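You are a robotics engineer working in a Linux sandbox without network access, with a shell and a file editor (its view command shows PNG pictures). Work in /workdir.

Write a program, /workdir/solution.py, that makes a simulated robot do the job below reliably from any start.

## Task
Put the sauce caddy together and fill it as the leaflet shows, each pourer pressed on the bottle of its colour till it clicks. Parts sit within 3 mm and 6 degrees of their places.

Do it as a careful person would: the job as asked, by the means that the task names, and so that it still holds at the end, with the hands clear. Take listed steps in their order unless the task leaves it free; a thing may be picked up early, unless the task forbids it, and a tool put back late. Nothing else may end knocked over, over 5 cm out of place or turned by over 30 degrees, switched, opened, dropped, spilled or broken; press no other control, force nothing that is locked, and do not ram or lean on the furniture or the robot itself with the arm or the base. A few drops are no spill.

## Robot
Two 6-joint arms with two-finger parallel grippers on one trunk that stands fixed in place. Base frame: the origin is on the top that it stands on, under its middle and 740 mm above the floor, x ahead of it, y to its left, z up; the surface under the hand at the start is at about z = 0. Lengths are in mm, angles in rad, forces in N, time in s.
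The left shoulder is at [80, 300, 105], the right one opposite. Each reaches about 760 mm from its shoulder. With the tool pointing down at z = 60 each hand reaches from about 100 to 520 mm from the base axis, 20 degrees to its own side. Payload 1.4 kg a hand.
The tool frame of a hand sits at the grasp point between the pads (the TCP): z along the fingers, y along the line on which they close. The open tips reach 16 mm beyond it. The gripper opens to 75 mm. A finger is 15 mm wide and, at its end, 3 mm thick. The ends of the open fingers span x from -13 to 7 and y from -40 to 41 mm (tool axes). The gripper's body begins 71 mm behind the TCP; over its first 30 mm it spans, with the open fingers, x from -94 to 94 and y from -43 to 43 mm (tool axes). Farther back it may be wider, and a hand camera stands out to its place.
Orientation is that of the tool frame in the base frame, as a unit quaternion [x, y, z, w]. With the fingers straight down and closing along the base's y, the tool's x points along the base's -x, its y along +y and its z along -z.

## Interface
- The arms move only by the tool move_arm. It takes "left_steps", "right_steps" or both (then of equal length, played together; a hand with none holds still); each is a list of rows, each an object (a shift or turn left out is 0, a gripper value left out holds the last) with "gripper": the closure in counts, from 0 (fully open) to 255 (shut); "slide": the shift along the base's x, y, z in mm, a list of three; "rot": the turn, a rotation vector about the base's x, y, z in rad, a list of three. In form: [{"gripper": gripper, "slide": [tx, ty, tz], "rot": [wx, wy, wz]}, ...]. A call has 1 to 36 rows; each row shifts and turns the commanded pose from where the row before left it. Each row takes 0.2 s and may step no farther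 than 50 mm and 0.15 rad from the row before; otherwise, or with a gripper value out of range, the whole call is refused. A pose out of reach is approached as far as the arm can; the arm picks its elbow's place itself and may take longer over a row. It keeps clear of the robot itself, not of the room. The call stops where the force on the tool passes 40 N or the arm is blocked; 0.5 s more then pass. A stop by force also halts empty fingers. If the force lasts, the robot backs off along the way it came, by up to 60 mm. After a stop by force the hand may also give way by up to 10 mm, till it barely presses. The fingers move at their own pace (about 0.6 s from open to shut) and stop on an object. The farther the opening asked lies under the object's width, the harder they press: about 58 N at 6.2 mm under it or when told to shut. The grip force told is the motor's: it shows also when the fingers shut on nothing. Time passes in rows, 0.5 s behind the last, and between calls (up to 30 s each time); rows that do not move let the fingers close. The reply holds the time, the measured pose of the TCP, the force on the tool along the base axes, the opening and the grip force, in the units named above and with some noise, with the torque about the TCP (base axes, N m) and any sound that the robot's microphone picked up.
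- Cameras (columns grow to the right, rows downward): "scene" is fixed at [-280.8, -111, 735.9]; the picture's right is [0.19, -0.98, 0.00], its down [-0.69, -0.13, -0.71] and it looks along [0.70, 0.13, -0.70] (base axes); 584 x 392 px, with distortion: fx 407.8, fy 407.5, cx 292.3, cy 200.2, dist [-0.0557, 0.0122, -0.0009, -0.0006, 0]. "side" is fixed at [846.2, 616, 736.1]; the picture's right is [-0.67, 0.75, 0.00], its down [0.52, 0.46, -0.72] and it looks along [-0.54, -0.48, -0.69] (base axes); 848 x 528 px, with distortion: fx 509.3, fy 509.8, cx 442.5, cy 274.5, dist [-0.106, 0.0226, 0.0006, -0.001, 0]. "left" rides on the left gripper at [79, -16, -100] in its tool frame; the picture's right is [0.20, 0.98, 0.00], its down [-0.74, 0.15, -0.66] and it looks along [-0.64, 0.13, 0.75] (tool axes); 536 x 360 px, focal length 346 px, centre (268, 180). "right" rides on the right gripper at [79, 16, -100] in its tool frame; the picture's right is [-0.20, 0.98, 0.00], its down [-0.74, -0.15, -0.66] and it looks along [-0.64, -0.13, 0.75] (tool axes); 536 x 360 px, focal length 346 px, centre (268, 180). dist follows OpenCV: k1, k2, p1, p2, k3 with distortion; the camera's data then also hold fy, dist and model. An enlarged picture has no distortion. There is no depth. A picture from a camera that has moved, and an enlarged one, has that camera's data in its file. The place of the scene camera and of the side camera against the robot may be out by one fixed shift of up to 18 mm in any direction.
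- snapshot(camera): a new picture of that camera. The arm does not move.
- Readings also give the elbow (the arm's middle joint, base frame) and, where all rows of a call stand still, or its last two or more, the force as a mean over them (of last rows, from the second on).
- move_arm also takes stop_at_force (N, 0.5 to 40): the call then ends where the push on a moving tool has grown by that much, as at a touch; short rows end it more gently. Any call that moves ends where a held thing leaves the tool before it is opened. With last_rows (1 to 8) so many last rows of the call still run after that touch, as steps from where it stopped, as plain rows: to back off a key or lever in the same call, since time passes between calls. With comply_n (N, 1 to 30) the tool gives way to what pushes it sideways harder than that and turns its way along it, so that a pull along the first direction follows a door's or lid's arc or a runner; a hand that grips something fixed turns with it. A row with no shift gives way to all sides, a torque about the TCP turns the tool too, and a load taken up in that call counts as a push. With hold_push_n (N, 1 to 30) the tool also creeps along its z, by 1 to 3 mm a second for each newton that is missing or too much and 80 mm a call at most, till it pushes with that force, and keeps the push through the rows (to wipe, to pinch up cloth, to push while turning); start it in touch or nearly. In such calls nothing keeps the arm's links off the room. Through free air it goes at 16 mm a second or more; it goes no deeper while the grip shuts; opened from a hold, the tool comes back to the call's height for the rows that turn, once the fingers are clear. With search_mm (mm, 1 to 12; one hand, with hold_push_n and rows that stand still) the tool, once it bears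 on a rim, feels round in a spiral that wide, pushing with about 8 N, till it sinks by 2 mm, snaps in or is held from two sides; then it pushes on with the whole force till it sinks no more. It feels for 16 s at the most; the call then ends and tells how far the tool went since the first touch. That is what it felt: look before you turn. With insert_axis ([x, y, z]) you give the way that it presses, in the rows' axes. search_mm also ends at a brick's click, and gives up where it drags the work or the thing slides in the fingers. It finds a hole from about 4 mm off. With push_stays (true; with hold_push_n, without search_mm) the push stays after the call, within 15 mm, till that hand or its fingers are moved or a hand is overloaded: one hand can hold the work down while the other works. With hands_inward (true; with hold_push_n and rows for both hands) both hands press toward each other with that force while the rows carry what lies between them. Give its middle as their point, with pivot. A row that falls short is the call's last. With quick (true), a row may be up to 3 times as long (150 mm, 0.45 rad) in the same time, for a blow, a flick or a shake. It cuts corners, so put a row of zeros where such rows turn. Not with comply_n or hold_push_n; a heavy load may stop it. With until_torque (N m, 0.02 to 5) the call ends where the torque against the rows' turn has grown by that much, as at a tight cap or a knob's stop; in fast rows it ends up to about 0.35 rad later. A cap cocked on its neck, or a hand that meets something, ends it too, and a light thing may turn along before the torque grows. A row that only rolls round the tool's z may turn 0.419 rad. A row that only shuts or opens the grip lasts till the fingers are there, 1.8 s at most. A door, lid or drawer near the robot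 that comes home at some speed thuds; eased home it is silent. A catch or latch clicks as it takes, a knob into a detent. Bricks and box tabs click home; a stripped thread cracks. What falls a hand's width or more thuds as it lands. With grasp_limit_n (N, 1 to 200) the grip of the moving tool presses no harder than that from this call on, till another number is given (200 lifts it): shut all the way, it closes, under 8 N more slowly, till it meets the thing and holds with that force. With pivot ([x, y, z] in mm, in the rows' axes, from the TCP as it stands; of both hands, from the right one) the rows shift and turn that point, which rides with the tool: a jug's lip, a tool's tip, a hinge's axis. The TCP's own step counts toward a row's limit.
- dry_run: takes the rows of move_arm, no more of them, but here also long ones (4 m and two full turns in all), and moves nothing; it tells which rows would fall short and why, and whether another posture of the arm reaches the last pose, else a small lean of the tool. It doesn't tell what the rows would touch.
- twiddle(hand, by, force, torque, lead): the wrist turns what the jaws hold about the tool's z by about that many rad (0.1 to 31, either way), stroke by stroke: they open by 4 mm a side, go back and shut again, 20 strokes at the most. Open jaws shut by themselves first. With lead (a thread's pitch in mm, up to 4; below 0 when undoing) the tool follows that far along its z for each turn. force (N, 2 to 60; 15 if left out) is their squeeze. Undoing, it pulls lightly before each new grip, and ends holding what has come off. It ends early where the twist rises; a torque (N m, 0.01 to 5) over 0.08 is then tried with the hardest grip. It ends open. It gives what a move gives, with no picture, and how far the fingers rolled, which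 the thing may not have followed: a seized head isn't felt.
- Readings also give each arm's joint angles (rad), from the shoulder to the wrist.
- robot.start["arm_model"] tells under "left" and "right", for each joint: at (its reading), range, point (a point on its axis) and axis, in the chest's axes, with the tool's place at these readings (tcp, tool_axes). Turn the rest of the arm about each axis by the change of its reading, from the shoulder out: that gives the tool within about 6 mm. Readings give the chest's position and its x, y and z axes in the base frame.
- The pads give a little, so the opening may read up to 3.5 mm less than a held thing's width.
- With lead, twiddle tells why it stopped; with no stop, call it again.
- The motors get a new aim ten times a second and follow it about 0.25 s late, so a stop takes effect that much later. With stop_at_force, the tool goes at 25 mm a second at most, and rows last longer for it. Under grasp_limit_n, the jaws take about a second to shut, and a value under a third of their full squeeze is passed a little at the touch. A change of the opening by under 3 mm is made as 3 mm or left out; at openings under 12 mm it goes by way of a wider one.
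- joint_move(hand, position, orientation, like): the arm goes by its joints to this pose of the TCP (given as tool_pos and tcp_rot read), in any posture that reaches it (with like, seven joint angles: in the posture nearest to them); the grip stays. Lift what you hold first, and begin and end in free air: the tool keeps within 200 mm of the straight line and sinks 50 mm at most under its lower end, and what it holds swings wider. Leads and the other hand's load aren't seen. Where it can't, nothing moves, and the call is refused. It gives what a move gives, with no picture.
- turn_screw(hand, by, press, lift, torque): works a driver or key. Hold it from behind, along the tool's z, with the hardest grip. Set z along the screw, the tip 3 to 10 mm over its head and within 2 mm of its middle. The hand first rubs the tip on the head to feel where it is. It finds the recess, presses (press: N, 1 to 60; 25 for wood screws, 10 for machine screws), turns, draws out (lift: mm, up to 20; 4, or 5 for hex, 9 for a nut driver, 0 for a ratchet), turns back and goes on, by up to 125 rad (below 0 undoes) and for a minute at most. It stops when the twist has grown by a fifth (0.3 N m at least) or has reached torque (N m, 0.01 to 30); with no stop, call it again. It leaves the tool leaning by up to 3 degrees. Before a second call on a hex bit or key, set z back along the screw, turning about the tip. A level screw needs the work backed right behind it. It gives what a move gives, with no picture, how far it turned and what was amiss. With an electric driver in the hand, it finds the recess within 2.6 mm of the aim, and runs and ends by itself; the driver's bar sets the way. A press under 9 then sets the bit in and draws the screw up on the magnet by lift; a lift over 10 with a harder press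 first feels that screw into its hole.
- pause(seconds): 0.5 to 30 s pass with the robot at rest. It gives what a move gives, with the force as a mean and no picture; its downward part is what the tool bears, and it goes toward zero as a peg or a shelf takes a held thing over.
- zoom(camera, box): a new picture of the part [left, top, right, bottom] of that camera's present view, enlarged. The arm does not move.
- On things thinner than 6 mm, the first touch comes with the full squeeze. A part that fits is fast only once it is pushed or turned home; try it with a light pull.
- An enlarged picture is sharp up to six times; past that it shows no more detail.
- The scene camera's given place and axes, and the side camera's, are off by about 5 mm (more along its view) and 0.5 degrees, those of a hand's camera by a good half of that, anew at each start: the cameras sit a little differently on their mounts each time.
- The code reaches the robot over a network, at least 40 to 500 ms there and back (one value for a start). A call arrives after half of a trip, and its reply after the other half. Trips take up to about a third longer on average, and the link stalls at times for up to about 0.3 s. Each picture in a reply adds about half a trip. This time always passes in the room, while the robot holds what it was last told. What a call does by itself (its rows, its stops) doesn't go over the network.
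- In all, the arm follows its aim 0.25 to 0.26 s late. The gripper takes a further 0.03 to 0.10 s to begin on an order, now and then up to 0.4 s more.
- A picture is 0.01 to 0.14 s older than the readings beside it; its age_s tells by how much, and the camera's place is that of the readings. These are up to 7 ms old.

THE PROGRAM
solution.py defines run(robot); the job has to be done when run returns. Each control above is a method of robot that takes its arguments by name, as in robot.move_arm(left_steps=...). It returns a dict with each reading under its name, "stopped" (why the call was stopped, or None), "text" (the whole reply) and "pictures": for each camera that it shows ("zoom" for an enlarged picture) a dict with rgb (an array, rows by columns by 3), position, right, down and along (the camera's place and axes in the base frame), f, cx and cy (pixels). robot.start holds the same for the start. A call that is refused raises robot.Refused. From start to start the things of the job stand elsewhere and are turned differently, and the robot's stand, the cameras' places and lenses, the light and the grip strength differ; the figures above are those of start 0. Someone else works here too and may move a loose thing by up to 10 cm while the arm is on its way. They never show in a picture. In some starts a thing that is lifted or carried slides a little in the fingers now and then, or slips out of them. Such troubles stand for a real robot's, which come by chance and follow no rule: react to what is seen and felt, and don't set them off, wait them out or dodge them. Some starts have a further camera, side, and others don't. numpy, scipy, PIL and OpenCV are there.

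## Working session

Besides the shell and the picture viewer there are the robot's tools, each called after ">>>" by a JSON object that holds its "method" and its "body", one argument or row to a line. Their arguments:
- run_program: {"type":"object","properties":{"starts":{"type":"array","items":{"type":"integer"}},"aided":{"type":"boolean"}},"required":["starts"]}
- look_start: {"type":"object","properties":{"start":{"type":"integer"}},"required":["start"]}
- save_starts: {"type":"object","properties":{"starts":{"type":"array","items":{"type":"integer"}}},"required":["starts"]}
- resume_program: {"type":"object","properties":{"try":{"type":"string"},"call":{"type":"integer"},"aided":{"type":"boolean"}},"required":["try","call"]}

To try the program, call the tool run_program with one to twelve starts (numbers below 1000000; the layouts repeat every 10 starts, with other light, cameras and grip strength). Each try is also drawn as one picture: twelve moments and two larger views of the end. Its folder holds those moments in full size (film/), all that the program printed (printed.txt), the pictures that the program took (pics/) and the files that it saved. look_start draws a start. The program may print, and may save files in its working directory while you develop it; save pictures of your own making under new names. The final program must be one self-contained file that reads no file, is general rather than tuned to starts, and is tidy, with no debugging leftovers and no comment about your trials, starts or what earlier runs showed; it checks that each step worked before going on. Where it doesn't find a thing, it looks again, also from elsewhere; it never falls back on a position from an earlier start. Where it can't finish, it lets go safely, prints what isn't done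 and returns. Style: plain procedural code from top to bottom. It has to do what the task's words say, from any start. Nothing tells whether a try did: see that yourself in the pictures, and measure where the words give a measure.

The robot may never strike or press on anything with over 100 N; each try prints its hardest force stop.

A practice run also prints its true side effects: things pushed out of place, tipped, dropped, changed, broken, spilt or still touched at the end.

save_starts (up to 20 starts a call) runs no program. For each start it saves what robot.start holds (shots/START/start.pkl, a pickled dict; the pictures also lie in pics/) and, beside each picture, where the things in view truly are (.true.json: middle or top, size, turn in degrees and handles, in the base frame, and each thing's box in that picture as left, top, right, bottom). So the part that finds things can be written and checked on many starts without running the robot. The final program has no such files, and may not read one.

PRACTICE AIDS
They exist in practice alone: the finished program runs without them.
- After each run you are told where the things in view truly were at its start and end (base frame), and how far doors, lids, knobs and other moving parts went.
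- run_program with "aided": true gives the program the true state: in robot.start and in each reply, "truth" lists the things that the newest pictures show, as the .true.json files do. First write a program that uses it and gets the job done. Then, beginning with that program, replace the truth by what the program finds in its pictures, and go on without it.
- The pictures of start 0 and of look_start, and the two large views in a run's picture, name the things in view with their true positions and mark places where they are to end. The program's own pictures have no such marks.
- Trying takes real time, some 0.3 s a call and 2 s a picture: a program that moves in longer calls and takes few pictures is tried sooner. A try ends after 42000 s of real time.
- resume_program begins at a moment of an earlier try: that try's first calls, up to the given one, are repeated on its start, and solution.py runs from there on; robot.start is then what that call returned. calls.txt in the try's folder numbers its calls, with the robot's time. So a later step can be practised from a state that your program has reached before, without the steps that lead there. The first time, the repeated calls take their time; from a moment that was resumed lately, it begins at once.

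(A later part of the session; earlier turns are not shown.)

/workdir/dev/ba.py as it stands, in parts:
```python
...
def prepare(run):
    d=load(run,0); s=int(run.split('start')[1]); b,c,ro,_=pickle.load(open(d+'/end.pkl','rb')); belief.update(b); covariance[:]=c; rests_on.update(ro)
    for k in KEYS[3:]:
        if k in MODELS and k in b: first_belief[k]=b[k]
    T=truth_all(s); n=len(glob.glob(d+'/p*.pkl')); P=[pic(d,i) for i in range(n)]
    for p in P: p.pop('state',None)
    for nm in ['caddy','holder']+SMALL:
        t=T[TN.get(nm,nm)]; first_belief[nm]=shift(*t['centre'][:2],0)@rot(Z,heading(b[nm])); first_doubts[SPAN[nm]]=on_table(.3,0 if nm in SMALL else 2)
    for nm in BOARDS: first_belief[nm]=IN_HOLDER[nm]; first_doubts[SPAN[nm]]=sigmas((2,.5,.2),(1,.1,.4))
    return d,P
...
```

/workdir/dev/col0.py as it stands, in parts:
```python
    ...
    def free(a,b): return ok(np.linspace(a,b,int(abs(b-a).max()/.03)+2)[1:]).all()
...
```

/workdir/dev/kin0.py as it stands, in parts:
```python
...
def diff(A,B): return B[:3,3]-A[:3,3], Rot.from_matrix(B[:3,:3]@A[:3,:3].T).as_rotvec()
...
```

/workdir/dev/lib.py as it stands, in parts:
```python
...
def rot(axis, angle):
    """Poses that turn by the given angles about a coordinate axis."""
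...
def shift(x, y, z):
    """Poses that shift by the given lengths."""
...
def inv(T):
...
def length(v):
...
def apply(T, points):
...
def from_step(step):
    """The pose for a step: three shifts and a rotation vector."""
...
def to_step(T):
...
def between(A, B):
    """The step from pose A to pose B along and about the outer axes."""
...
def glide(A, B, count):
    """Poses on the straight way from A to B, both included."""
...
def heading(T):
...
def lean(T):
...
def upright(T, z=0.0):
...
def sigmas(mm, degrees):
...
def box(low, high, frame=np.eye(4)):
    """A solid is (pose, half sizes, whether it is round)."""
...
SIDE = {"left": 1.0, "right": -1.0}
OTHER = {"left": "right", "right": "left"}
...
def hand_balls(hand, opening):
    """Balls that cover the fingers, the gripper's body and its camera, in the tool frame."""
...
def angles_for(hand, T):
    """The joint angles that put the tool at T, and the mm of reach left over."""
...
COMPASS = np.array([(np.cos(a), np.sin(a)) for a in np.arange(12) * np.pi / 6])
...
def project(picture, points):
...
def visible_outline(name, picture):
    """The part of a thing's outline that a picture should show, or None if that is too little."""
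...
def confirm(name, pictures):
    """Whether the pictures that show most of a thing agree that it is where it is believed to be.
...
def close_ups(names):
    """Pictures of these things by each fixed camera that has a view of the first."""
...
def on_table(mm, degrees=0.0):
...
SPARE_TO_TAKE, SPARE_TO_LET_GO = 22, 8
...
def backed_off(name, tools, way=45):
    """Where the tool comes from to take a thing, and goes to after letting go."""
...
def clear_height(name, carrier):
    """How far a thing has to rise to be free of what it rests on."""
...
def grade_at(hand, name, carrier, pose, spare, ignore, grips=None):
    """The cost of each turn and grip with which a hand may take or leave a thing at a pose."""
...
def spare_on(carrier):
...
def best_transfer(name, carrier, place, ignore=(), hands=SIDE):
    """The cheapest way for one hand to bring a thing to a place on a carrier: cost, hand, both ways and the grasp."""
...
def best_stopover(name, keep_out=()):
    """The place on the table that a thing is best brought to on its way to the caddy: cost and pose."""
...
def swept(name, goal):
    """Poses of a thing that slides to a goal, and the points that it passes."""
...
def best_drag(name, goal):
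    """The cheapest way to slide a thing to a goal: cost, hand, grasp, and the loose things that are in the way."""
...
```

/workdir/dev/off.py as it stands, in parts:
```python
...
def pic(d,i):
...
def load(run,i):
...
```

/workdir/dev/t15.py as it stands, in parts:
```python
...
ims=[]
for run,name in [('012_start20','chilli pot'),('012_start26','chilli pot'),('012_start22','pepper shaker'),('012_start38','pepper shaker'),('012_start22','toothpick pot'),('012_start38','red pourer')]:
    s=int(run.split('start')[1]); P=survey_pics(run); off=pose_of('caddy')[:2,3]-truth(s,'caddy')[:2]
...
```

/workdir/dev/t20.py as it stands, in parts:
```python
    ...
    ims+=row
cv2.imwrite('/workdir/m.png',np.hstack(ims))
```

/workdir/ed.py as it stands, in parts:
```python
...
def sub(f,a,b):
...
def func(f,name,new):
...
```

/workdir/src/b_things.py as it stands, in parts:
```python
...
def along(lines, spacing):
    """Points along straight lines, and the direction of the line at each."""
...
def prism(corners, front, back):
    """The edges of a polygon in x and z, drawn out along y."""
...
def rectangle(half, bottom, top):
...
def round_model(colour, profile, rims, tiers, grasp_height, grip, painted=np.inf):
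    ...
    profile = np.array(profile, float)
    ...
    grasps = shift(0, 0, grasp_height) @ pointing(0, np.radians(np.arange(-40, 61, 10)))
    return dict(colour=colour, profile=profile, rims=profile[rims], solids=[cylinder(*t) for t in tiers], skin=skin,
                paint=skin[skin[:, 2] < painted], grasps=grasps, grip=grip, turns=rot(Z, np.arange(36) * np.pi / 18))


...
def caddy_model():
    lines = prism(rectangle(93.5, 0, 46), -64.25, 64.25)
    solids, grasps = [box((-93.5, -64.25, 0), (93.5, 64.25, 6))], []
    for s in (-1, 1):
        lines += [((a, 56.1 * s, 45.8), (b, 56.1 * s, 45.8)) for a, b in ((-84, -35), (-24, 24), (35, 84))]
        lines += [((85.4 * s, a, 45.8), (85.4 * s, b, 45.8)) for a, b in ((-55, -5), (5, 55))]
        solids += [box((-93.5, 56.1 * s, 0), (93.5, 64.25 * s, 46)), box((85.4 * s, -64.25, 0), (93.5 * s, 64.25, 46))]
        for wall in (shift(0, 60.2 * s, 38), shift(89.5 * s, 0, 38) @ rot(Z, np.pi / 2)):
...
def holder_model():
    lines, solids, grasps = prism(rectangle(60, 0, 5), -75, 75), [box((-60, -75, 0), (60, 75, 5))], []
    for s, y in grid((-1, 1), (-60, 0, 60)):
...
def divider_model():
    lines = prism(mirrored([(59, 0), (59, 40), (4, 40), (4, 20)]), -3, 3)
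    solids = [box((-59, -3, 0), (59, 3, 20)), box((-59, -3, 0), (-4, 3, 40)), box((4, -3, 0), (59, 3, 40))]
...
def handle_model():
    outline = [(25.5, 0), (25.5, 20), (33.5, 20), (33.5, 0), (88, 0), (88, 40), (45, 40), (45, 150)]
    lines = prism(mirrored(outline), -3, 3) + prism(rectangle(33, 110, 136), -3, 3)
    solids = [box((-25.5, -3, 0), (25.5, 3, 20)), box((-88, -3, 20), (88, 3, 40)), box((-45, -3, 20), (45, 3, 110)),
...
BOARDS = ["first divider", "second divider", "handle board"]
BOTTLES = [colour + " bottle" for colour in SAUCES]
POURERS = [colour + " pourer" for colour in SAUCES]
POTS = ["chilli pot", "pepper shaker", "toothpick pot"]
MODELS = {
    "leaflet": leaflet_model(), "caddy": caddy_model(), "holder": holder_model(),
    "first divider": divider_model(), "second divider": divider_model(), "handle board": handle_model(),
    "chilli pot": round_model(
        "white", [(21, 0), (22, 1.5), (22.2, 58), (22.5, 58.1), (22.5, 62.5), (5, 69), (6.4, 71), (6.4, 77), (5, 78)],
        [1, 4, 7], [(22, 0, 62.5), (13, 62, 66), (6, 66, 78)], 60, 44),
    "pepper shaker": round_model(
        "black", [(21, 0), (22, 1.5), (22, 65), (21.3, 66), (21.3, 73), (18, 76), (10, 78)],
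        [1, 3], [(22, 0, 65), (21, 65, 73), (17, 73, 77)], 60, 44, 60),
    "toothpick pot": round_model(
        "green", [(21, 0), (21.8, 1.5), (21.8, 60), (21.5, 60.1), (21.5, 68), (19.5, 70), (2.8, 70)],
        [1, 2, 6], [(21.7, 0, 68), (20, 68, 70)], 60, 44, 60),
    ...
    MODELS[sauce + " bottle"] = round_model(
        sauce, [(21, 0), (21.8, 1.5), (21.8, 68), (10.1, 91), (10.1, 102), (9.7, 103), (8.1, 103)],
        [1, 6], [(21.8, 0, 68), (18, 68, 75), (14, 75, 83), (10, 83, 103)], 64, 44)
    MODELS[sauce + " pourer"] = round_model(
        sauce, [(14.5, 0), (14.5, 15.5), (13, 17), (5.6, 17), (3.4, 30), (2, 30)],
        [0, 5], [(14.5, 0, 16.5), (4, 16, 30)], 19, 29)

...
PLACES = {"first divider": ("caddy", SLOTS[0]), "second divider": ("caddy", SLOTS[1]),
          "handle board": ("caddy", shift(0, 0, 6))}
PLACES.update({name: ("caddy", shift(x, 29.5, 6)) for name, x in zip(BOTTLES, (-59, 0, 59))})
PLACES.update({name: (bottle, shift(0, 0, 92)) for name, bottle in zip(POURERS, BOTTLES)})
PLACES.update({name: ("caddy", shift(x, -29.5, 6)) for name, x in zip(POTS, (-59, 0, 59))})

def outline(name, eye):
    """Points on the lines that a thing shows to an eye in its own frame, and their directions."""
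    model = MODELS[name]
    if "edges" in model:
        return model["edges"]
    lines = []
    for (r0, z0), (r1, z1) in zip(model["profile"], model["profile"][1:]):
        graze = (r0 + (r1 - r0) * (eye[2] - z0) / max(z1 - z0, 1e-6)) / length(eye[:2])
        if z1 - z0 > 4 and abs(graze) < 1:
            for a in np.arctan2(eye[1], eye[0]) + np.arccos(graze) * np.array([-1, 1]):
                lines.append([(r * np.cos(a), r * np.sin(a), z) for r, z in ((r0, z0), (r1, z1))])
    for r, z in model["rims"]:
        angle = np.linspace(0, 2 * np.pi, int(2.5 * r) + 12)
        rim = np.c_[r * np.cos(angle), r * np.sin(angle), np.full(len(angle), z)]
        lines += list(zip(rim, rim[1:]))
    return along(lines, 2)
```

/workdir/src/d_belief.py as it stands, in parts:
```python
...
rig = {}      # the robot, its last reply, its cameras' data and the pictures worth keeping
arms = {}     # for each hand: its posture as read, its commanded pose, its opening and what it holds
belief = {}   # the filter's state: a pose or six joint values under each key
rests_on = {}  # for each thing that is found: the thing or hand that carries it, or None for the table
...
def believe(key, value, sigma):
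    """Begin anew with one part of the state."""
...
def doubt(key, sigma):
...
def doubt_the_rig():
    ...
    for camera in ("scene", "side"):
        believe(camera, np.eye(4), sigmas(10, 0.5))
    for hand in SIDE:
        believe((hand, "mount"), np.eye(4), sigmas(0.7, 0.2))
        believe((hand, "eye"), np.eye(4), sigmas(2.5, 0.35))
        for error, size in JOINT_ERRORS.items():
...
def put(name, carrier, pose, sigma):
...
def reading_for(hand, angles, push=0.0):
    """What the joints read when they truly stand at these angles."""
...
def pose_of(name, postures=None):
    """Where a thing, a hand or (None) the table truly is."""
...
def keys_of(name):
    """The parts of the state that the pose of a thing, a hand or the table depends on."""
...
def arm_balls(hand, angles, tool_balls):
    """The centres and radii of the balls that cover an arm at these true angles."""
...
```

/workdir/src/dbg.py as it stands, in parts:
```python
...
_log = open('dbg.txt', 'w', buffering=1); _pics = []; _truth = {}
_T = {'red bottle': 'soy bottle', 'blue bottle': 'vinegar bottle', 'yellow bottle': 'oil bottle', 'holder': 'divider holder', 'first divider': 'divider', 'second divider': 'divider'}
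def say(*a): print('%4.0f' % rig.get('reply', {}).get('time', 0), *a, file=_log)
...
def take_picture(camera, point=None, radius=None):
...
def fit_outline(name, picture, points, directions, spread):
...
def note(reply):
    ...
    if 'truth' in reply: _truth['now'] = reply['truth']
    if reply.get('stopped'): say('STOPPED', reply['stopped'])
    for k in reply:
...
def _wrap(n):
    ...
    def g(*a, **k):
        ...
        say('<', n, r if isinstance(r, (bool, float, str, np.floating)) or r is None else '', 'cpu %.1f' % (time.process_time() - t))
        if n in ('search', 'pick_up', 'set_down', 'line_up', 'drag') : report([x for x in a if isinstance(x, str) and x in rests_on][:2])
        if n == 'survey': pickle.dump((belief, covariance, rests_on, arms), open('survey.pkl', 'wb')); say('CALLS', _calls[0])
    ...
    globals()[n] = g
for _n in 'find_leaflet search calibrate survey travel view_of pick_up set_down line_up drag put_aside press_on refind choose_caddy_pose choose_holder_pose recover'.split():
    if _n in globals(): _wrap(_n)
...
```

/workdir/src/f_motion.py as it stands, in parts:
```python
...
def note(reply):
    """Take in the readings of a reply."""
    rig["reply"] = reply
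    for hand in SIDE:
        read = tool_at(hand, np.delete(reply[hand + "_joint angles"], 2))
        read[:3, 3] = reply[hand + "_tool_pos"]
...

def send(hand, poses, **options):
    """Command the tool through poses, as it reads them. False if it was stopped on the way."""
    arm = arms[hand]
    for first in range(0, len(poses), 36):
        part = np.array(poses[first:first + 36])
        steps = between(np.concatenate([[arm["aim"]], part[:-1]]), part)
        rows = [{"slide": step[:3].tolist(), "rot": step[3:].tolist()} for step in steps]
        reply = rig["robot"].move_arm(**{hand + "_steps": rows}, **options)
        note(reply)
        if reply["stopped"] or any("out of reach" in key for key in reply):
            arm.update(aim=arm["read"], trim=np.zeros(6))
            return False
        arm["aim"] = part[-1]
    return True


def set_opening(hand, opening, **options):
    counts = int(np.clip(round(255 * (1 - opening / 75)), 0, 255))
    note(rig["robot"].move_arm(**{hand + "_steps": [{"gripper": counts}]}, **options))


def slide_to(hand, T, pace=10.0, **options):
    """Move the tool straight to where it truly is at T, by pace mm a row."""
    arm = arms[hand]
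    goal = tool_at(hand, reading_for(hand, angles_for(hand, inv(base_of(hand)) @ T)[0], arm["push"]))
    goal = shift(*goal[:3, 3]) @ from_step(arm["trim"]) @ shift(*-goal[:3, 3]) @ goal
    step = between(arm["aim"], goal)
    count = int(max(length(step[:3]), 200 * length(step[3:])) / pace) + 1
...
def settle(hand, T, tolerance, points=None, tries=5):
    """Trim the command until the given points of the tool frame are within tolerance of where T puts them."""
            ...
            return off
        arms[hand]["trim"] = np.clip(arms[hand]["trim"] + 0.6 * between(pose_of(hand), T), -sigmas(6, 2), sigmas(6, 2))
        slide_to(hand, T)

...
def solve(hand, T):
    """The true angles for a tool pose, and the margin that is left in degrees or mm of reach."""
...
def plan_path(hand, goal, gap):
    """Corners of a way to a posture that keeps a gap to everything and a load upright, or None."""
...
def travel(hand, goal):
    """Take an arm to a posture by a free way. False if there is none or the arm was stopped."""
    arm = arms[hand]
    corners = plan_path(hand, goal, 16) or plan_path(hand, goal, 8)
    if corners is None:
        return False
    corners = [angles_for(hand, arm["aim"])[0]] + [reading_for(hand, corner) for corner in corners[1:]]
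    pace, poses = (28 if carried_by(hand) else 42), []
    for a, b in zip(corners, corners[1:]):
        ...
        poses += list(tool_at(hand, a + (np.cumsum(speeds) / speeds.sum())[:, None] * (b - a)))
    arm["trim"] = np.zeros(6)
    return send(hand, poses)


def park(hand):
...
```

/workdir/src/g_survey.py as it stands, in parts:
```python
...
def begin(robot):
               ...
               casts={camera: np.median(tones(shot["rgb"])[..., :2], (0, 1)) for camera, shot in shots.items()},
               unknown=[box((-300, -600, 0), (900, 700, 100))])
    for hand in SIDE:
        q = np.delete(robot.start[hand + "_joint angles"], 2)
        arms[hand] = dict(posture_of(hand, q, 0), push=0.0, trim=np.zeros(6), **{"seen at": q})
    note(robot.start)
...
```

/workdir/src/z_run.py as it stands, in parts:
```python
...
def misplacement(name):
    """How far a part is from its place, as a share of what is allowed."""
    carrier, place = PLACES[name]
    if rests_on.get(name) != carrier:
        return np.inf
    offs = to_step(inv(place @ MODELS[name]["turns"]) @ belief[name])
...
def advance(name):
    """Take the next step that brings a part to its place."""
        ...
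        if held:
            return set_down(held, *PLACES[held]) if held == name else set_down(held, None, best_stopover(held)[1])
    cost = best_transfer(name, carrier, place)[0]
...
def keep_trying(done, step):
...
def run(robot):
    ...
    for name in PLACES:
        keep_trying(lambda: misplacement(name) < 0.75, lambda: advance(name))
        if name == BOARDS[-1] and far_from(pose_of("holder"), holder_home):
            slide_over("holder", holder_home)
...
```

```bash
cd /workdir && grep -E " press -?[0-9]|KEY" runs/013_start32/dbg.txt | sed 's/  */ /g' | cut -c1-110 | awk 'NR<=26 && NR%2==0 || NR>70 && NR<112 && NR%2==0'; grep -c . runs/013_start32/calls.txt; grep -n "snap" runs/013_start32/calls.txt | head -3 | cut -c1-300
```

```text
 510 press 9 z 104.3 read [340.3 50.1 130.9] F [ 0.5 -0.8 7.4] 
 512 press 7 z 103.8 read [340.5 49.9 130.4] F [-0.7 1.3 9.5] 
 514 press 5 z 103.4 read [340.8 48.7 130.1] F [ 0.9 1.3 14.1] 
 515 press 3 z 103.1 read [340.9 47.8 129.9] F [-1.1 1. 16.1] 
 517 press 1 z 102.7 read [341.8 45.4 129.6] F [-1.2 0.7 16.3] 
 519 press -1 z 93.9 read [341.2 47.5 120.4] F [-3.1 1.6 2.2] 
 520 press -3 z 92.9 read [341.6 47.9 119.6] F [-0.9 0.1 9.3] 
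 522 press -5 z 92.6 read [341.3 47.7 119.3] F [ 0.7 -0.2 12.1] 
 524 press -7 z 91.9 read [341.1 47.4 118.7] F [ 0.2 0.2 15.6] 
 525 press -9 z 91.9 read [341.5 47.8 118.7] F [-1.2 0.5 15.9] 
 527 press -11 z 91.0 read [341.6 47.7 117.9] F [-1.3 1.4 20.7] 
 528 press -13 z 90.2 read [341.9 47.4 117.2] F [-2.3 1.1 23.2] 
 551 press 9 z 100.3 read [342.8 49.1 126.9] F [ 0.8 -1.3 0.7] 
 608 press -12 z 90.0 read [338.1 48.2 117.9] F [-1.2 2.6 22.4] 
 668 press 10 z 102.1 read [310. 100.1 129.4] F [ 0.6 -1.2 0.6] 
 670 press 8 z 100.0 read [310.3 100. 127.4] F [ 1.2 -0.9 0. ] 
 672 press 6 z 98.4 read [310.4 99.9 125.8] F [-0.9 0.7 0.3] 
 673 press 4 z 96.5 read [310.6 100.3 123.9] F [-1.2 -0.7 0.2] 
 675 press 2 z 94.5 read [310.3 100.3 121.9] F [-0.3 -0.1 0.1] 
 676 press 0 z 93.5 read [310.3 100.3 120.9] F [-0.6 0.1 3. ] 
 678 press -2 z 93.0 read [310.5 100.1 120.2] F [-2.6 1.1 5.3] 
 680 press -4 z 92.8 read [310.5 99.7 120. ] F [-1.4 -0.9 9. ] 
 681 press -6 z 92.4 read [311.2 99.8 119.5] F [-2.1 1.3 11.6] 
 683 press -8 z 91.7 read [311.5 99.9 118.8] F [-3.6 0.1 15.5] 
 685 KEY heard snap
 686 press -11 z 90.5 read [311.8 100.3 117.4] F [-4.6 -2. 20.8] 
 687 press -13 z 90.5 read [312.6 100.4 117.3] F [-5.8 -1.1 20.9] 
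 717 press 9 z 101.3 read [280.8 149.4 127.5] F [0.9 0. 1.2] 
 718 press 7 z 99.6 read [281. 149.5 125.8] F [0.2 0.1 0.7] 
 720 press 5 z 97.9 read [281.1 149.3 124.1] F [-0.3 -0.3 -0.1] 
 722 press 3 z 95.9 read [281. 149.8 122.1] F [ 0.7 -0.9 2. ] 
 723 press 1 z 93.6 read [281. 149.4 119.8] F [ 0.3 -0.3 1.8] 
 725 press -1 z 92.6 read [281.3 149.4 119.1] F [ 1.3 -1.3 6.4] 
789
16:16 17.9 s snapshot
18:18 20.4 s snapshot
20:20 23.8 s snapshot
```

```bash
cd /workdir && cat > e_tmp.py <<'E'
from ed import *
# ---- models
f='b_things.py'
sub(f,'return dict(colour=colour, profile=profile, rims=profile[rims],','return dict(colour=colour, profile=profile, rims=rims,')
sub(f,'lines = prism(rectangle(93.5, 0, 46), -64.25, 64.25)','lines = prism(rectangle(93.7, 0.7, 46), -64.25, 64.25)')
sub(f,'((a, 56.1 * s, 45.8), (b, 56.1 * s, 45.8))','((a, 56.2 * s, 46), (b, 56.2 * s, 46))')
sub(f,'((85.4 * s, a, 45.8), (85.4 * s, b, 45.8))','((85.7 * s, a, 46), (85.7 * s, b, 46))')
sub(f,'box((-93.5, 56.1 * s, 0), (93.5, 64.25 * s, 46)), box((85.4 * s, -64.25, 0), (93.5 * s, 64.25, 46))','box((-93.5, 56.2 * s, 0), (93.5, 64.25 * s, 46)), box((85.7 * s, -64.25, 0), (93.5 * s, 64.25, 46))')
sub(f,'prism(rectangle(60, 0, 5), -75, 75)','prism(rectangle(60, 0.4, 4.8), -75, 75)')
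sub(f,'[(59, 0), (59, 40), (4, 40), (4, 20)]','[(59, 0.9), (59, 39.9), (4, 39.9), (4, 20.2)]')
sub(f,'[(25.5, 0), (25.5, 20), (33.5, 20), (33.5, 0), (88, 0), (88, 40), (45, 40), (45, 150)]','[(25.5, 0.9), (25.5, 19.7), (33.6, 19.7), (33.6, 0.9), (88.5, 0.9), (88.5, 39.6), (45, 39.6), (45, 150)]')
sub(f,'rectangle(33, 110, 136)','rectangle(33.2, 110, 135.7)')
sub(f,'''[(21, 0), (22, 1.5), (22.2, 58), (22.5, 58.1), (22.5, 62.5), (5, 69), (6.4, 71), (6.4, 77), (5, 78)],
        [1, 4, 7],''','''[(20, 0), (22, 2), (22.1, 58.4), (22.5, 58.5), (22.5, 62.5), (5, 69), (6.6, 72.9), (6.6, 76.8), (5, 78)],
        [1, 4, 7],''')
sub(f,'''[(21, 0), (22, 1.5), (22, 65), (21.3, 66), (21.3, 73), (18, 76), (10, 78)],
        [1, 3], [(22, 0, 65), (21, 65, 73), (17, 73, 77)]''','''[(20, 0), (21.9, 1.8), (21.9, 66.5), (21.2, 67), (21.2, 72.5), (20.2, 74.3), (17, 76.5), (8, 78.5)],
        [1, 2], [(22, 0, 66), (21, 65, 73), (17, 73, 76.5)]''')
sub(f,'[(21, 0), (21.8, 1.5), (21.8, 60), (21.5, 60.1), (21.5, 68), (19.5, 70), (2.8, 70)]','[(20, 0), (22, 1.8), (21.8, 60.2), (21.6, 60.3), (21.5, 68.7), (19.5, 70.5), (2.75, 70.5)]')
sub(f,'''[(21, 0), (21.8, 1.5), (21.8, 68), (10.1, 91), (10.1, 102), (9.7, 103), (8.1, 103)],
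        [1, 6], [(21.8, 0, 68), (18, 68, 75), (14, 75, 83), (10, 83, 103)]''','''[(20, 0), (21.9, 2), (21.9, 66.7), (9.9, 88.8), (10, 102.5), (8.5, 104.2), (6.75, 104.2)],
        [1, 4, 6], [(22, 0, 67), (18, 67, 74), (14, 74, 81), (10, 81, 102.5)]''')
sub(f,'''[(14.5, 0), (14.5, 15.5), (13, 17), (5.6, 17), (3.4, 30), (2, 30)],
        [0, 5], [(14.5, 0, 16.5), (4, 16, 30)]''','''[(14, 0), (14.5, 0.3), (14.55, 15.8), (13, 16.9), (5.9, 16.9), (3.5, 30.2), (2, 30.2)],
        [1, 2, 6], [(14.5, 0, 16), (3.7, 16, 30)]''')
sub(f,'shift(0, 0, 92)','shift(0, 0, 91.5)')
func(f,'outline','''def outline(name, eye):
    """Points on the lines that a thing shows to an eye in its own frame, and their directions."""
    model = MODELS[name]
    if "edges" in model:
        return model["edges"]
    lines, bearing, profile = [], np.arctan2(eye[1], eye[0]), model["profile"]
    radius, height = profile[:-1].T
    flare, rise = np.diff(profile, axis=0).T
    # A stretch of the profile faces the eye where the cosine of the angle from the bearing is above its graze.
    grazes = (radius + flare * (eye[2] - height) / np.maximum(rise, 1e-6)) / length(eye[:2])
    for k, graze in enumerate(grazes):
        if rise[k] > 4 and abs(graze) < 1:
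            for a in bearing + np.arccos(graze) * np.array([-1, 1]):
                lines.append([(r * np.cos(a), r * np.sin(a), z) for r, z in profile[k:k + 2]])
        r, z = profile[k + 1]
        angle = np.linspace(0, 2 * np.pi, int(2.5 * r) + 12)
        rim = np.c_[r * np.cos(bearing + angle), r * np.sin(bearing + angle), np.full(len(angle), z)]
        facing = np.cos((angle[1:] + angle[:-1]) / 2)[:, None] > grazes[k:k + 2]
        shown = facing.any(1) if k + 1 in model["rims"] else facing[:, -1] & ~facing[:, 0]
        lines += list(zip(rim[:-1][shown], rim[1:][shown]))
    return along(lines, 2)
''')
# ---- belief
sub('d_belief.py','believe(camera, np.eye(4), sigmas(10, 0.5))','believe(camera, np.eye(4), sigmas((10, 10, 13), 0.5))')
sub('d_belief.py','sigmas(2.5, 0.35)','sigmas((2.2, 2.2, 5), 0.35)')
# ---- motion
f='f_motion.py'
sub(f,'''    rig["reply"] = reply
''','''    rig["reply"] = reply
    rig["sounds"] += str(reply.get("heard", ""))
''')
func(f,'send','''def send(hand, poses, **options):
    """Command the tool through poses, as it reads them. False if it was stopped on the way."""
    arm = arms[hand]
    for first in range(0, len(poses), 36):
        part = np.array([arm["aim"], *poses[first:first + 36]])
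        rows = [{"slide": step[:3].tolist(), "rot": step[3:].tolist()} for step in between(part[:-1], part[1:])]
        reply = rig["robot"].move_arm(**{hand + "_steps": rows}, **options)
        note(reply)
        if reply["stopped"] or any("out of reach" in key for key in reply):
            line = glide(part[0], part[-1], 200) if "row's line" in str(reply["stopped"]) else arm["read"][None]
            arm["aim"] = line[length(line[:, :3, 3] - arm["read"][:3, 3]).argmin()]
            return False
        arm["aim"] = part[-1]
    return True


def trim(hand, share):
    """Allow for a share of how far the tool rests from its command; the next move makes it good."""
    arm = arms[hand]
    step = share * between(arm["aim"], arm["read"])
    place = arm["aim"][:3, 3] + step[:3]
    arm["aim"] = from_step(step) @ arm["aim"]
    arm["aim"][:3, 3] = place
''')
sub(f,'''    goal = shift(*goal[:3, 3]) @ from_step(arm["trim"]) @ shift(*-goal[:3, 3]) @ goal
''','')
sub(f,'''        arms[hand]["trim"] = np.clip(arms[hand]["trim"] + 0.6 * between(pose_of(hand), T), -sigmas(6, 2), sigmas(6, 2))
''','''        trim(hand, min(0.6, 1.5 / off))
''')
sub(f,'''    corners = [angles_for(hand, arm["aim"])[0]] + [reading_for(hand, corner) for corner in corners[1:]]
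''','''    trim(hand, 0.7)
    corners = [angles_for(hand, arm["aim"])[0]] + [reading_for(hand, corner) for corner in corners[1:]]
''')
sub(f,'''    arm["trim"] = np.zeros(6)
    return send(hand, poses)
''','''    arrived = send(hand, poses)
    trim(hand, 0.5)
    return arrived
''')
sub(f,'''        corners = plan_path''' if 0 else '''    corners = plan_path(hand, goal, 16) or plan_path(hand, goal, 8)''','''    corners = plan_path(hand, goal, 18) or plan_path(hand, goal, 12) or plan_path(hand, goal, 7)''')
sub('g_survey.py','push=0.0, trim=np.zeros(6), **','push=0.0, **')
sub('g_survey.py','unknown=[box((-300, -600, 0), (900, 700, 100))])','unknown=[box((-300, -600, 0), (900, 700, 100))], sounds="", clicked=set())')
E
python3 e_tmp.py && cat > src/i_skills.py <<'E'
# ------------------------------------------------------------------ handling things

class Setback(Exception):
    """Something did not go as planned; the robot has to look again before it goes on."""


def need(condition, trouble):
    if not condition:
        raise Setback(trouble)


def held_by(hand):
    return next((name for name in rests_on if rests_on[name] == hand), None)


def unsettle(name, factor=1.0):
    """Allow for a thing having shifted unseen, in the ways that what it rests on leaves free."""
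    carrier, is_round = rests_on[name], "profile" in MODELS[name]
    if carrier in SIDE:
        leeway = sigmas((0.6, 0.1, 0.6), (0.1, 0.7, 0.1))
    elif name in BOARDS:
        leeway = sigmas((0.7, 0.2, 0.4), (0.5, 0.4, 0.2))
    elif carrier in BOTTLES:
        leeway = sigmas((0.2, 0.2, 1), (0.5, 0.5, 0))
    else:
        leeway = on_table(1, 0 if is_round else 0.5)
    doubt(name, factor * leeway)


def check(name, pictures):
    """Whether a thing is about where it is believed to be; None if the pictures can't tell."""
    for factor in (0.2, 1.5, 5):
        unsettle(name, factor)
        verdict = confirm(name, pictures)
        if verdict is not False:
            break
    return verdict


def look(hand, names, thorough=False):
    """Check things with a hand's camera, and with the fixed ones too if need be. Gives those that are not there."""
    pictures = [take_picture(hand)]
    if thorough:
        pictures += close_ups(names)
    missing = []
    for name in names:
        verdict = check(name, pictures)
        if not verdict and not thorough:
            verdict = check(name, pictures + close_ups([name]))
        if verdict is False:
            missing.append(name)
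    return missing


def take_hold(name, hand, grasp, squeeze):
    """Close a hand on a thing; the grasp is the tool's pose in the thing's frame."""
    carrier, width = rests_on[name], MODELS[name]["grip"]
    park(OTHER[hand])
    set_opening(hand, min(75, width + spare_on(carrier)))
    need(travel(hand, solve(hand, backed_off(name, pose_of(name) @ grasp))[0]), f"no way to the {name}")
    unsettle(name)
    need(not look(hand, [other for other in (carrier, name) if other], name in BOARDS), f"the {name} is not where it was")
    slide_to(hand, backed_off(name, pose_of(name) @ grasp))
    need(slide_to(hand, pose_of(name) @ grasp, 5, stop_at_force=12), f"the hand met something by the {name}")
    settle(hand, pose_of(name) @ grasp, 0.6)
    set_opening(hand, 0, grasp_limit_n=squeeze)
    say('gripped', name, 'width', arms[hand]['opening'], 'force', rig['reply'][hand + '_grasp_force'])
    if not width - 5 < arms[hand]["opening"] < width + 3:
        let_go(name, hand)
        raise Setback(f"the fingers missed the {name}")


def let_go(name, hand):
    set_opening(hand, min(75, MODELS[name]["grip"] + spare_on(rests_on[name])))
    slide_to(hand, backed_off(name, pose_of(hand)), 8)


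def pick_up(name, hand, tool, grasp, height):
    """Take a thing with the tool at this pose, and lift it."""
    turn = inv(pose_of(name)) @ tool @ inv(grasp)
    take_hold(name, hand, turn @ grasp, 40 if name in BOTTLES + POTS else 200)
    off = to_step(grasp @ inv(pose_of(hand)) @ pose_of(name) @ turn) * (1, 0, 1, 0, 1, 0)
    put(name, hand, inv(grasp) @ from_step(off), sigmas((0.6, 0.5, 0.6), (0.3, 0.3, 0.4)))
    need(slide_to(hand, shift(0, 0, height) @ pose_of(hand), 6), f"the {name} did not come up")


def tool_over(name, carrier, place, height, aside=(0, 0)):
    """The pose of the tool that has the thing in it this high above a place on a carrier."""
    return shift(*aside, height) @ pose_of(carrier) @ place @ inv(belief[name])


def height_over(name, carrier, place):
    return pose_of(name)[2, 3] - (pose_of(carrier) @ place)[2, 3]


def steady(name, carrier, place, height, tries=5, aside=(0, 0)):
    """Trim the command until the foot of a held thing is right above its place. Gives what is left, in tolerances."""
    skin, tolerance = MODELS[name]["skin"], 0.4 if name in BOARDS else 0.5
    foot = apply(belief[name], skin[skin[:, 2] == 0])
    return settle(rests_on[name], tool_over(name, carrier, place, height, aside), tolerance, foot, tries) / tolerance


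def line_up(name, carrier, place, height, aside):
    """Hold a thing above its place, and correct until the cameras see it there."""
    hand, names = rests_on[name], [name] + keys_of(carrier)[::-1]
    for other in names:
        unsettle(other, 1 if other == name else 0.5)
    for attempt in range(4):
        need(not look(hand, names, carrier is not None), f"the {name} or its place is not where it was")
        if attempt and steady(name, carrier, place, height, 0, aside) < 1.5:
            return
        slide_to(hand, tool_over(name, carrier, place, height, aside), 5)
        steady(name, carrier, place, height, 5, aside)
        if carrier is None:
            return


def lead_in(name, carrier, place):
    """Carry a thing to its place and lower it till it is a few mm short of its seat."""
    hand, clear = rests_on[name], clear_height(name, carrier)
    outwards = pose_of("caddy")[:2, 1] * (0 if carrier is None or name in BOARDS else -8 if name in POTS else 8)
    need(travel(hand, solve(hand, tool_over(name, carrier, place, clear + 14, outwards))[0]), f"no way for the {name}")
    for attempt in range(8):
        aside = COMPASS[2 * attempt % 12] * (attempt > 1) * (0.7 if name in BOARDS else 1.5)
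        line_up(name, carrier, place, clear + 4, aside)
        slide_to(hand, tool_over(name, carrier, place, 4, aside), 5, stop_at_force=7)
        say('lowered', name, 'h %.1f' % height_over(name, carrier, place), 'F', arms[hand]['force'])
        if height_over(name, carrier, place) < 7.5:
            return
        slide_to(hand, tool_over(name, carrier, place, clear + 6), 5)
    raise Setback(f"the {name} does not go in")


def press_on(name, carrier, place):
    """Press a pourer straight onto its bottle till it clicks, and ease off again."""
    hand, depth = rests_on[name], 0.0
    rig["sounds"] = ""
    while "snap" not in rig["sounds"] and arms[hand]["force"][2] < 36 and depth < 45:
        if not slide_to(hand, tool_over(name, carrier, place, -depth), 2):
            break
        say('press %.0f' % depth, 'off', between(pose_of(carrier) @ place, pose_of(name)) * [1, 1, 1, 57, 57, 57], 'F', arms[hand]['force'])
        trim(hand, np.array([0.6, 0.6, 0, 0, 0, 0]))
        depth += 2.5 if arms[hand]["force"][2] < 30 else 1
    for _ in range(8):
        if arms[hand]["force"][2] < 3:
            break
        depth -= max(1, arms[hand]["force"][2] / 2.5)
        slide_to(hand, tool_over(name, carrier, place, -depth), 2)
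        say('ease %.0f' % depth, 'off', between(pose_of(carrier) @ place, pose_of(name)) * [1, 1, 1, 57, 57, 57], 'F', arms[hand]['force'])
        trim(hand, np.array([0.6, 0.6, 0, 0, 0, 0]))
    if "snap" in rig["sounds"]:
        rig["clicked"].add(name)


def set_down(name, carrier, place):
    """Lower a held thing the last few mm onto its seat, let go, and see that it stays."""
    hand = rests_on[name]
    if carrier in BOTTLES:
        press_on(name, carrier, place)
    else:
        if name not in BOARDS:
            slide_to(hand, tool_over(name, carrier, place, 1.5), 3, stop_at_force=6)
            steady(name, carrier, place, 1.5)
        slide_to(hand, tool_over(name, carrier, place, -1.5 if name in BOARDS else -0.7), 2, stop_at_force=6)
    off = to_step(inv(pose_of(carrier) @ place) @ pose_of(name))
    say('seated', name, 'F', arms[hand]['force'], off * [1, 1, 1, 57, 57, 57])
    fits = name in BOARDS and carrier or carrier in BOTTLES
    put(name, carrier, place if fits else place @ shift(*off[:2], 0), np.zeros(6))
    for other in keys_of(name):
        unsettle(other, 0.5 if other == "caddy" else 1)
    let_go(name, hand)
    need(not look(hand, keys_of(name)[::-1], carrier is not None), f"the {name} did not stay")
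    say('placed', name, to_step(inv(place) @ belief[name]) * [1, 1, 1, 57, 57, 57])


def deliver(name, carrier, place):
    """Bring the thing in a hand to a place on a carrier, turned as suits the arm best."""
    costs, _ = grade_at(rests_on[name], name, carrier, pose_of(carrier) @ place, SPARE_TO_LET_GO, (), inv(belief[name])[None])
    need(costs.min() < np.inf, f"the {name} can't be set down as it is held")
    place = place @ MODELS[name]["turns"][costs.argmin()]
    lead_in(name, carrier, place)
    set_down(name, carrier, place)


def transfer(name, carrier, place):
    cost, hand, take, _, grasp = best_transfer(name, carrier, place)
    need(cost < np.inf, f"the {name} is out of reach")
    say('plan', name, hand, 'cost %.1f tilt %.0f' % (cost, 180 - np.degrees(lean(grasp))), grasp[:3, 3])
    if carrier and rests_on[name] == carrier and name not in BOARDS:
        pick_up(name, hand, take[0], grasp, 1.5 if carrier == "caddy" else 0)
        set_down(name, carrier, place @ rot(Z, heading(inv(pose_of(carrier) @ place) @ pose_of(name))))
    else:
        pick_up(name, hand, take[0], grasp, clear_height(name, rests_on[name]) + 10)
        deliver(name, carrier, place)


def put_aside(name, keep_out=()):
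    spot = best_stopover(name, keep_out)[1]
    need(spot is not None, f"no room for the {name}")
    transfer(name, None, spot)


def hand_points(hand, ways, opening):
    """The low points of an arm on its ways."""
    points = arm_balls(hand, solve(hand, ways)[0].reshape(-1, 6), hand_balls(hand, opening))[0].reshape(-1, 3)
    return points[points[:, 2] < 150]


def drag(name, goal):
    """Slide the caddy or the holder over the table, after clearing its way."""
    cost, hand, grasp, others = best_drag(name, goal)
    need(cost < np.inf, f"the {name} can't be moved")
    poses, passed = swept(name, goal)
    say('plan drag', name, hand, 'cost %.1f' % cost, others, between(pose_of(name), goal) * [1, 1, 1, 57, 57, 57])
    for other in others:
        put_aside(other, np.vstack([passed, hand_points(hand, poses @ grasp, 30)]))
    take_hold(name, hand, grasp, 200)
    grip = inv(pose_of(name)) @ pose_of(hand)
    arrived = all(slide_to(hand, shift(0, 0, 1) @ pose @ grip, 8) for pose in glide(pose_of(name), goal, 7)[1:])
    put(name, None, upright(pose_of(hand) @ inv(grip)), on_table(1.5, 1.5))
    let_go(name, hand)
    need(not look(hand, [name], True) and arrived, f"the {name} did not follow")


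E
cat > e_tmp.py <<'E'
from ed import *
f='z_run.py'
sub(f,'''    if rests_on.get(name) != carrier:
''','''    if rests_on.get(name) != carrier or name in POURERS and name not in rig["clicked"]:
''')
sub(f,'return set_down(held, *PLACES[held]) if held == name else set_down(held, None, best_stopover(held)[1])','return deliver(held, *PLACES[held]) if held == name else deliver(held, None, best_stopover(held)[1])')
sub(f,'''        keep_trying(lambda: misplacement(name) < 0.75, lambda: advance(name))
''','''        keep_trying(lambda: misplacement(name) < (1 if name in POURERS else 0.6), lambda: advance(name))
        if name in POURERS:
            keep_trying(lambda: misplacement(PLACES[name][0]) < 0.7, lambda: advance(PLACES[name][0]))
''')
sub('dbg.py',"pick_up set_down line_up drag","pick_up set_down lead_in drag")
sub('dbg.py',"('search', 'pick_up', 'set_down', 'line_up', 'drag')","('search', 'set_down', 'lead_in', 'drag')")
sub('dbg.py',"say('STOPPED', reply['stopped'])","say('STOPPED', reply['stopped'].replace('the force on the tool changed by as much as was asked; the commanded pose now lies on the row\\'s line, as far along as the tool got','touch'))")
E
python3 e_tmp.py && ./build.sh dbg && cd dev && cat > t22.py <<'E'
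from off import *
import sys
d='/workdir/runs/014_start43'; out,b=pickle.load(open(d+'/ba.pkl','rb')); load('014_start43',0); belief.update(b); rests_on.update(pickle.load(open(d+'/end.pkl','rb'))[2])
ims=[]
for nm in ['blue bottle','red pourer']+POTS:
    c=[o for o in out if o[2]==nm]; sel=[]
    for cams in (SIDE,('scene','side')):
        cc=sorted([o for o in c if o[1] in cams],key=lambda o:-pic(d,o[0])['f']/length(o[3][:3,3])); sel.append(cc[0])
    for o in sel:
        p=pic(d,o[0]); l=visible_outline(nm,p); T,_,sup=fit_outline(nm,p,*l,np.diag(sigmas(1,.3)**2)); px=project(p,apply(T,l[0])); c_=(px.min(0)+px.max(0))/2; k=160/abs(px-c_).max()/1.15
        im=cv2.warpAffine(np.clip(255*(p['rgb'][:,:,::-1]/255.)**.75,0,255).astype('u1'),np.array([[k,0,160-k*c_[0]],[0,k,160-k*c_[1]]]),(320,320),flags=cv2.INTER_CUBIC)
        for u,v in (px-c_)*k+160: cv2.circle(im,(int(round(u)),int(round(v))),1,(0,255,0),-1)
        cv2.putText(im,'%.2f'%sup,(3,14),0,.5,(0,255,255)); ims.append(im)
cv2.imwrite('/workdir/m.png',np.vstack([np.hstack(ims[0::2]),np.hstack(ims[1::2])]))
E
python3 t22.py
```

```text
(no output)
```

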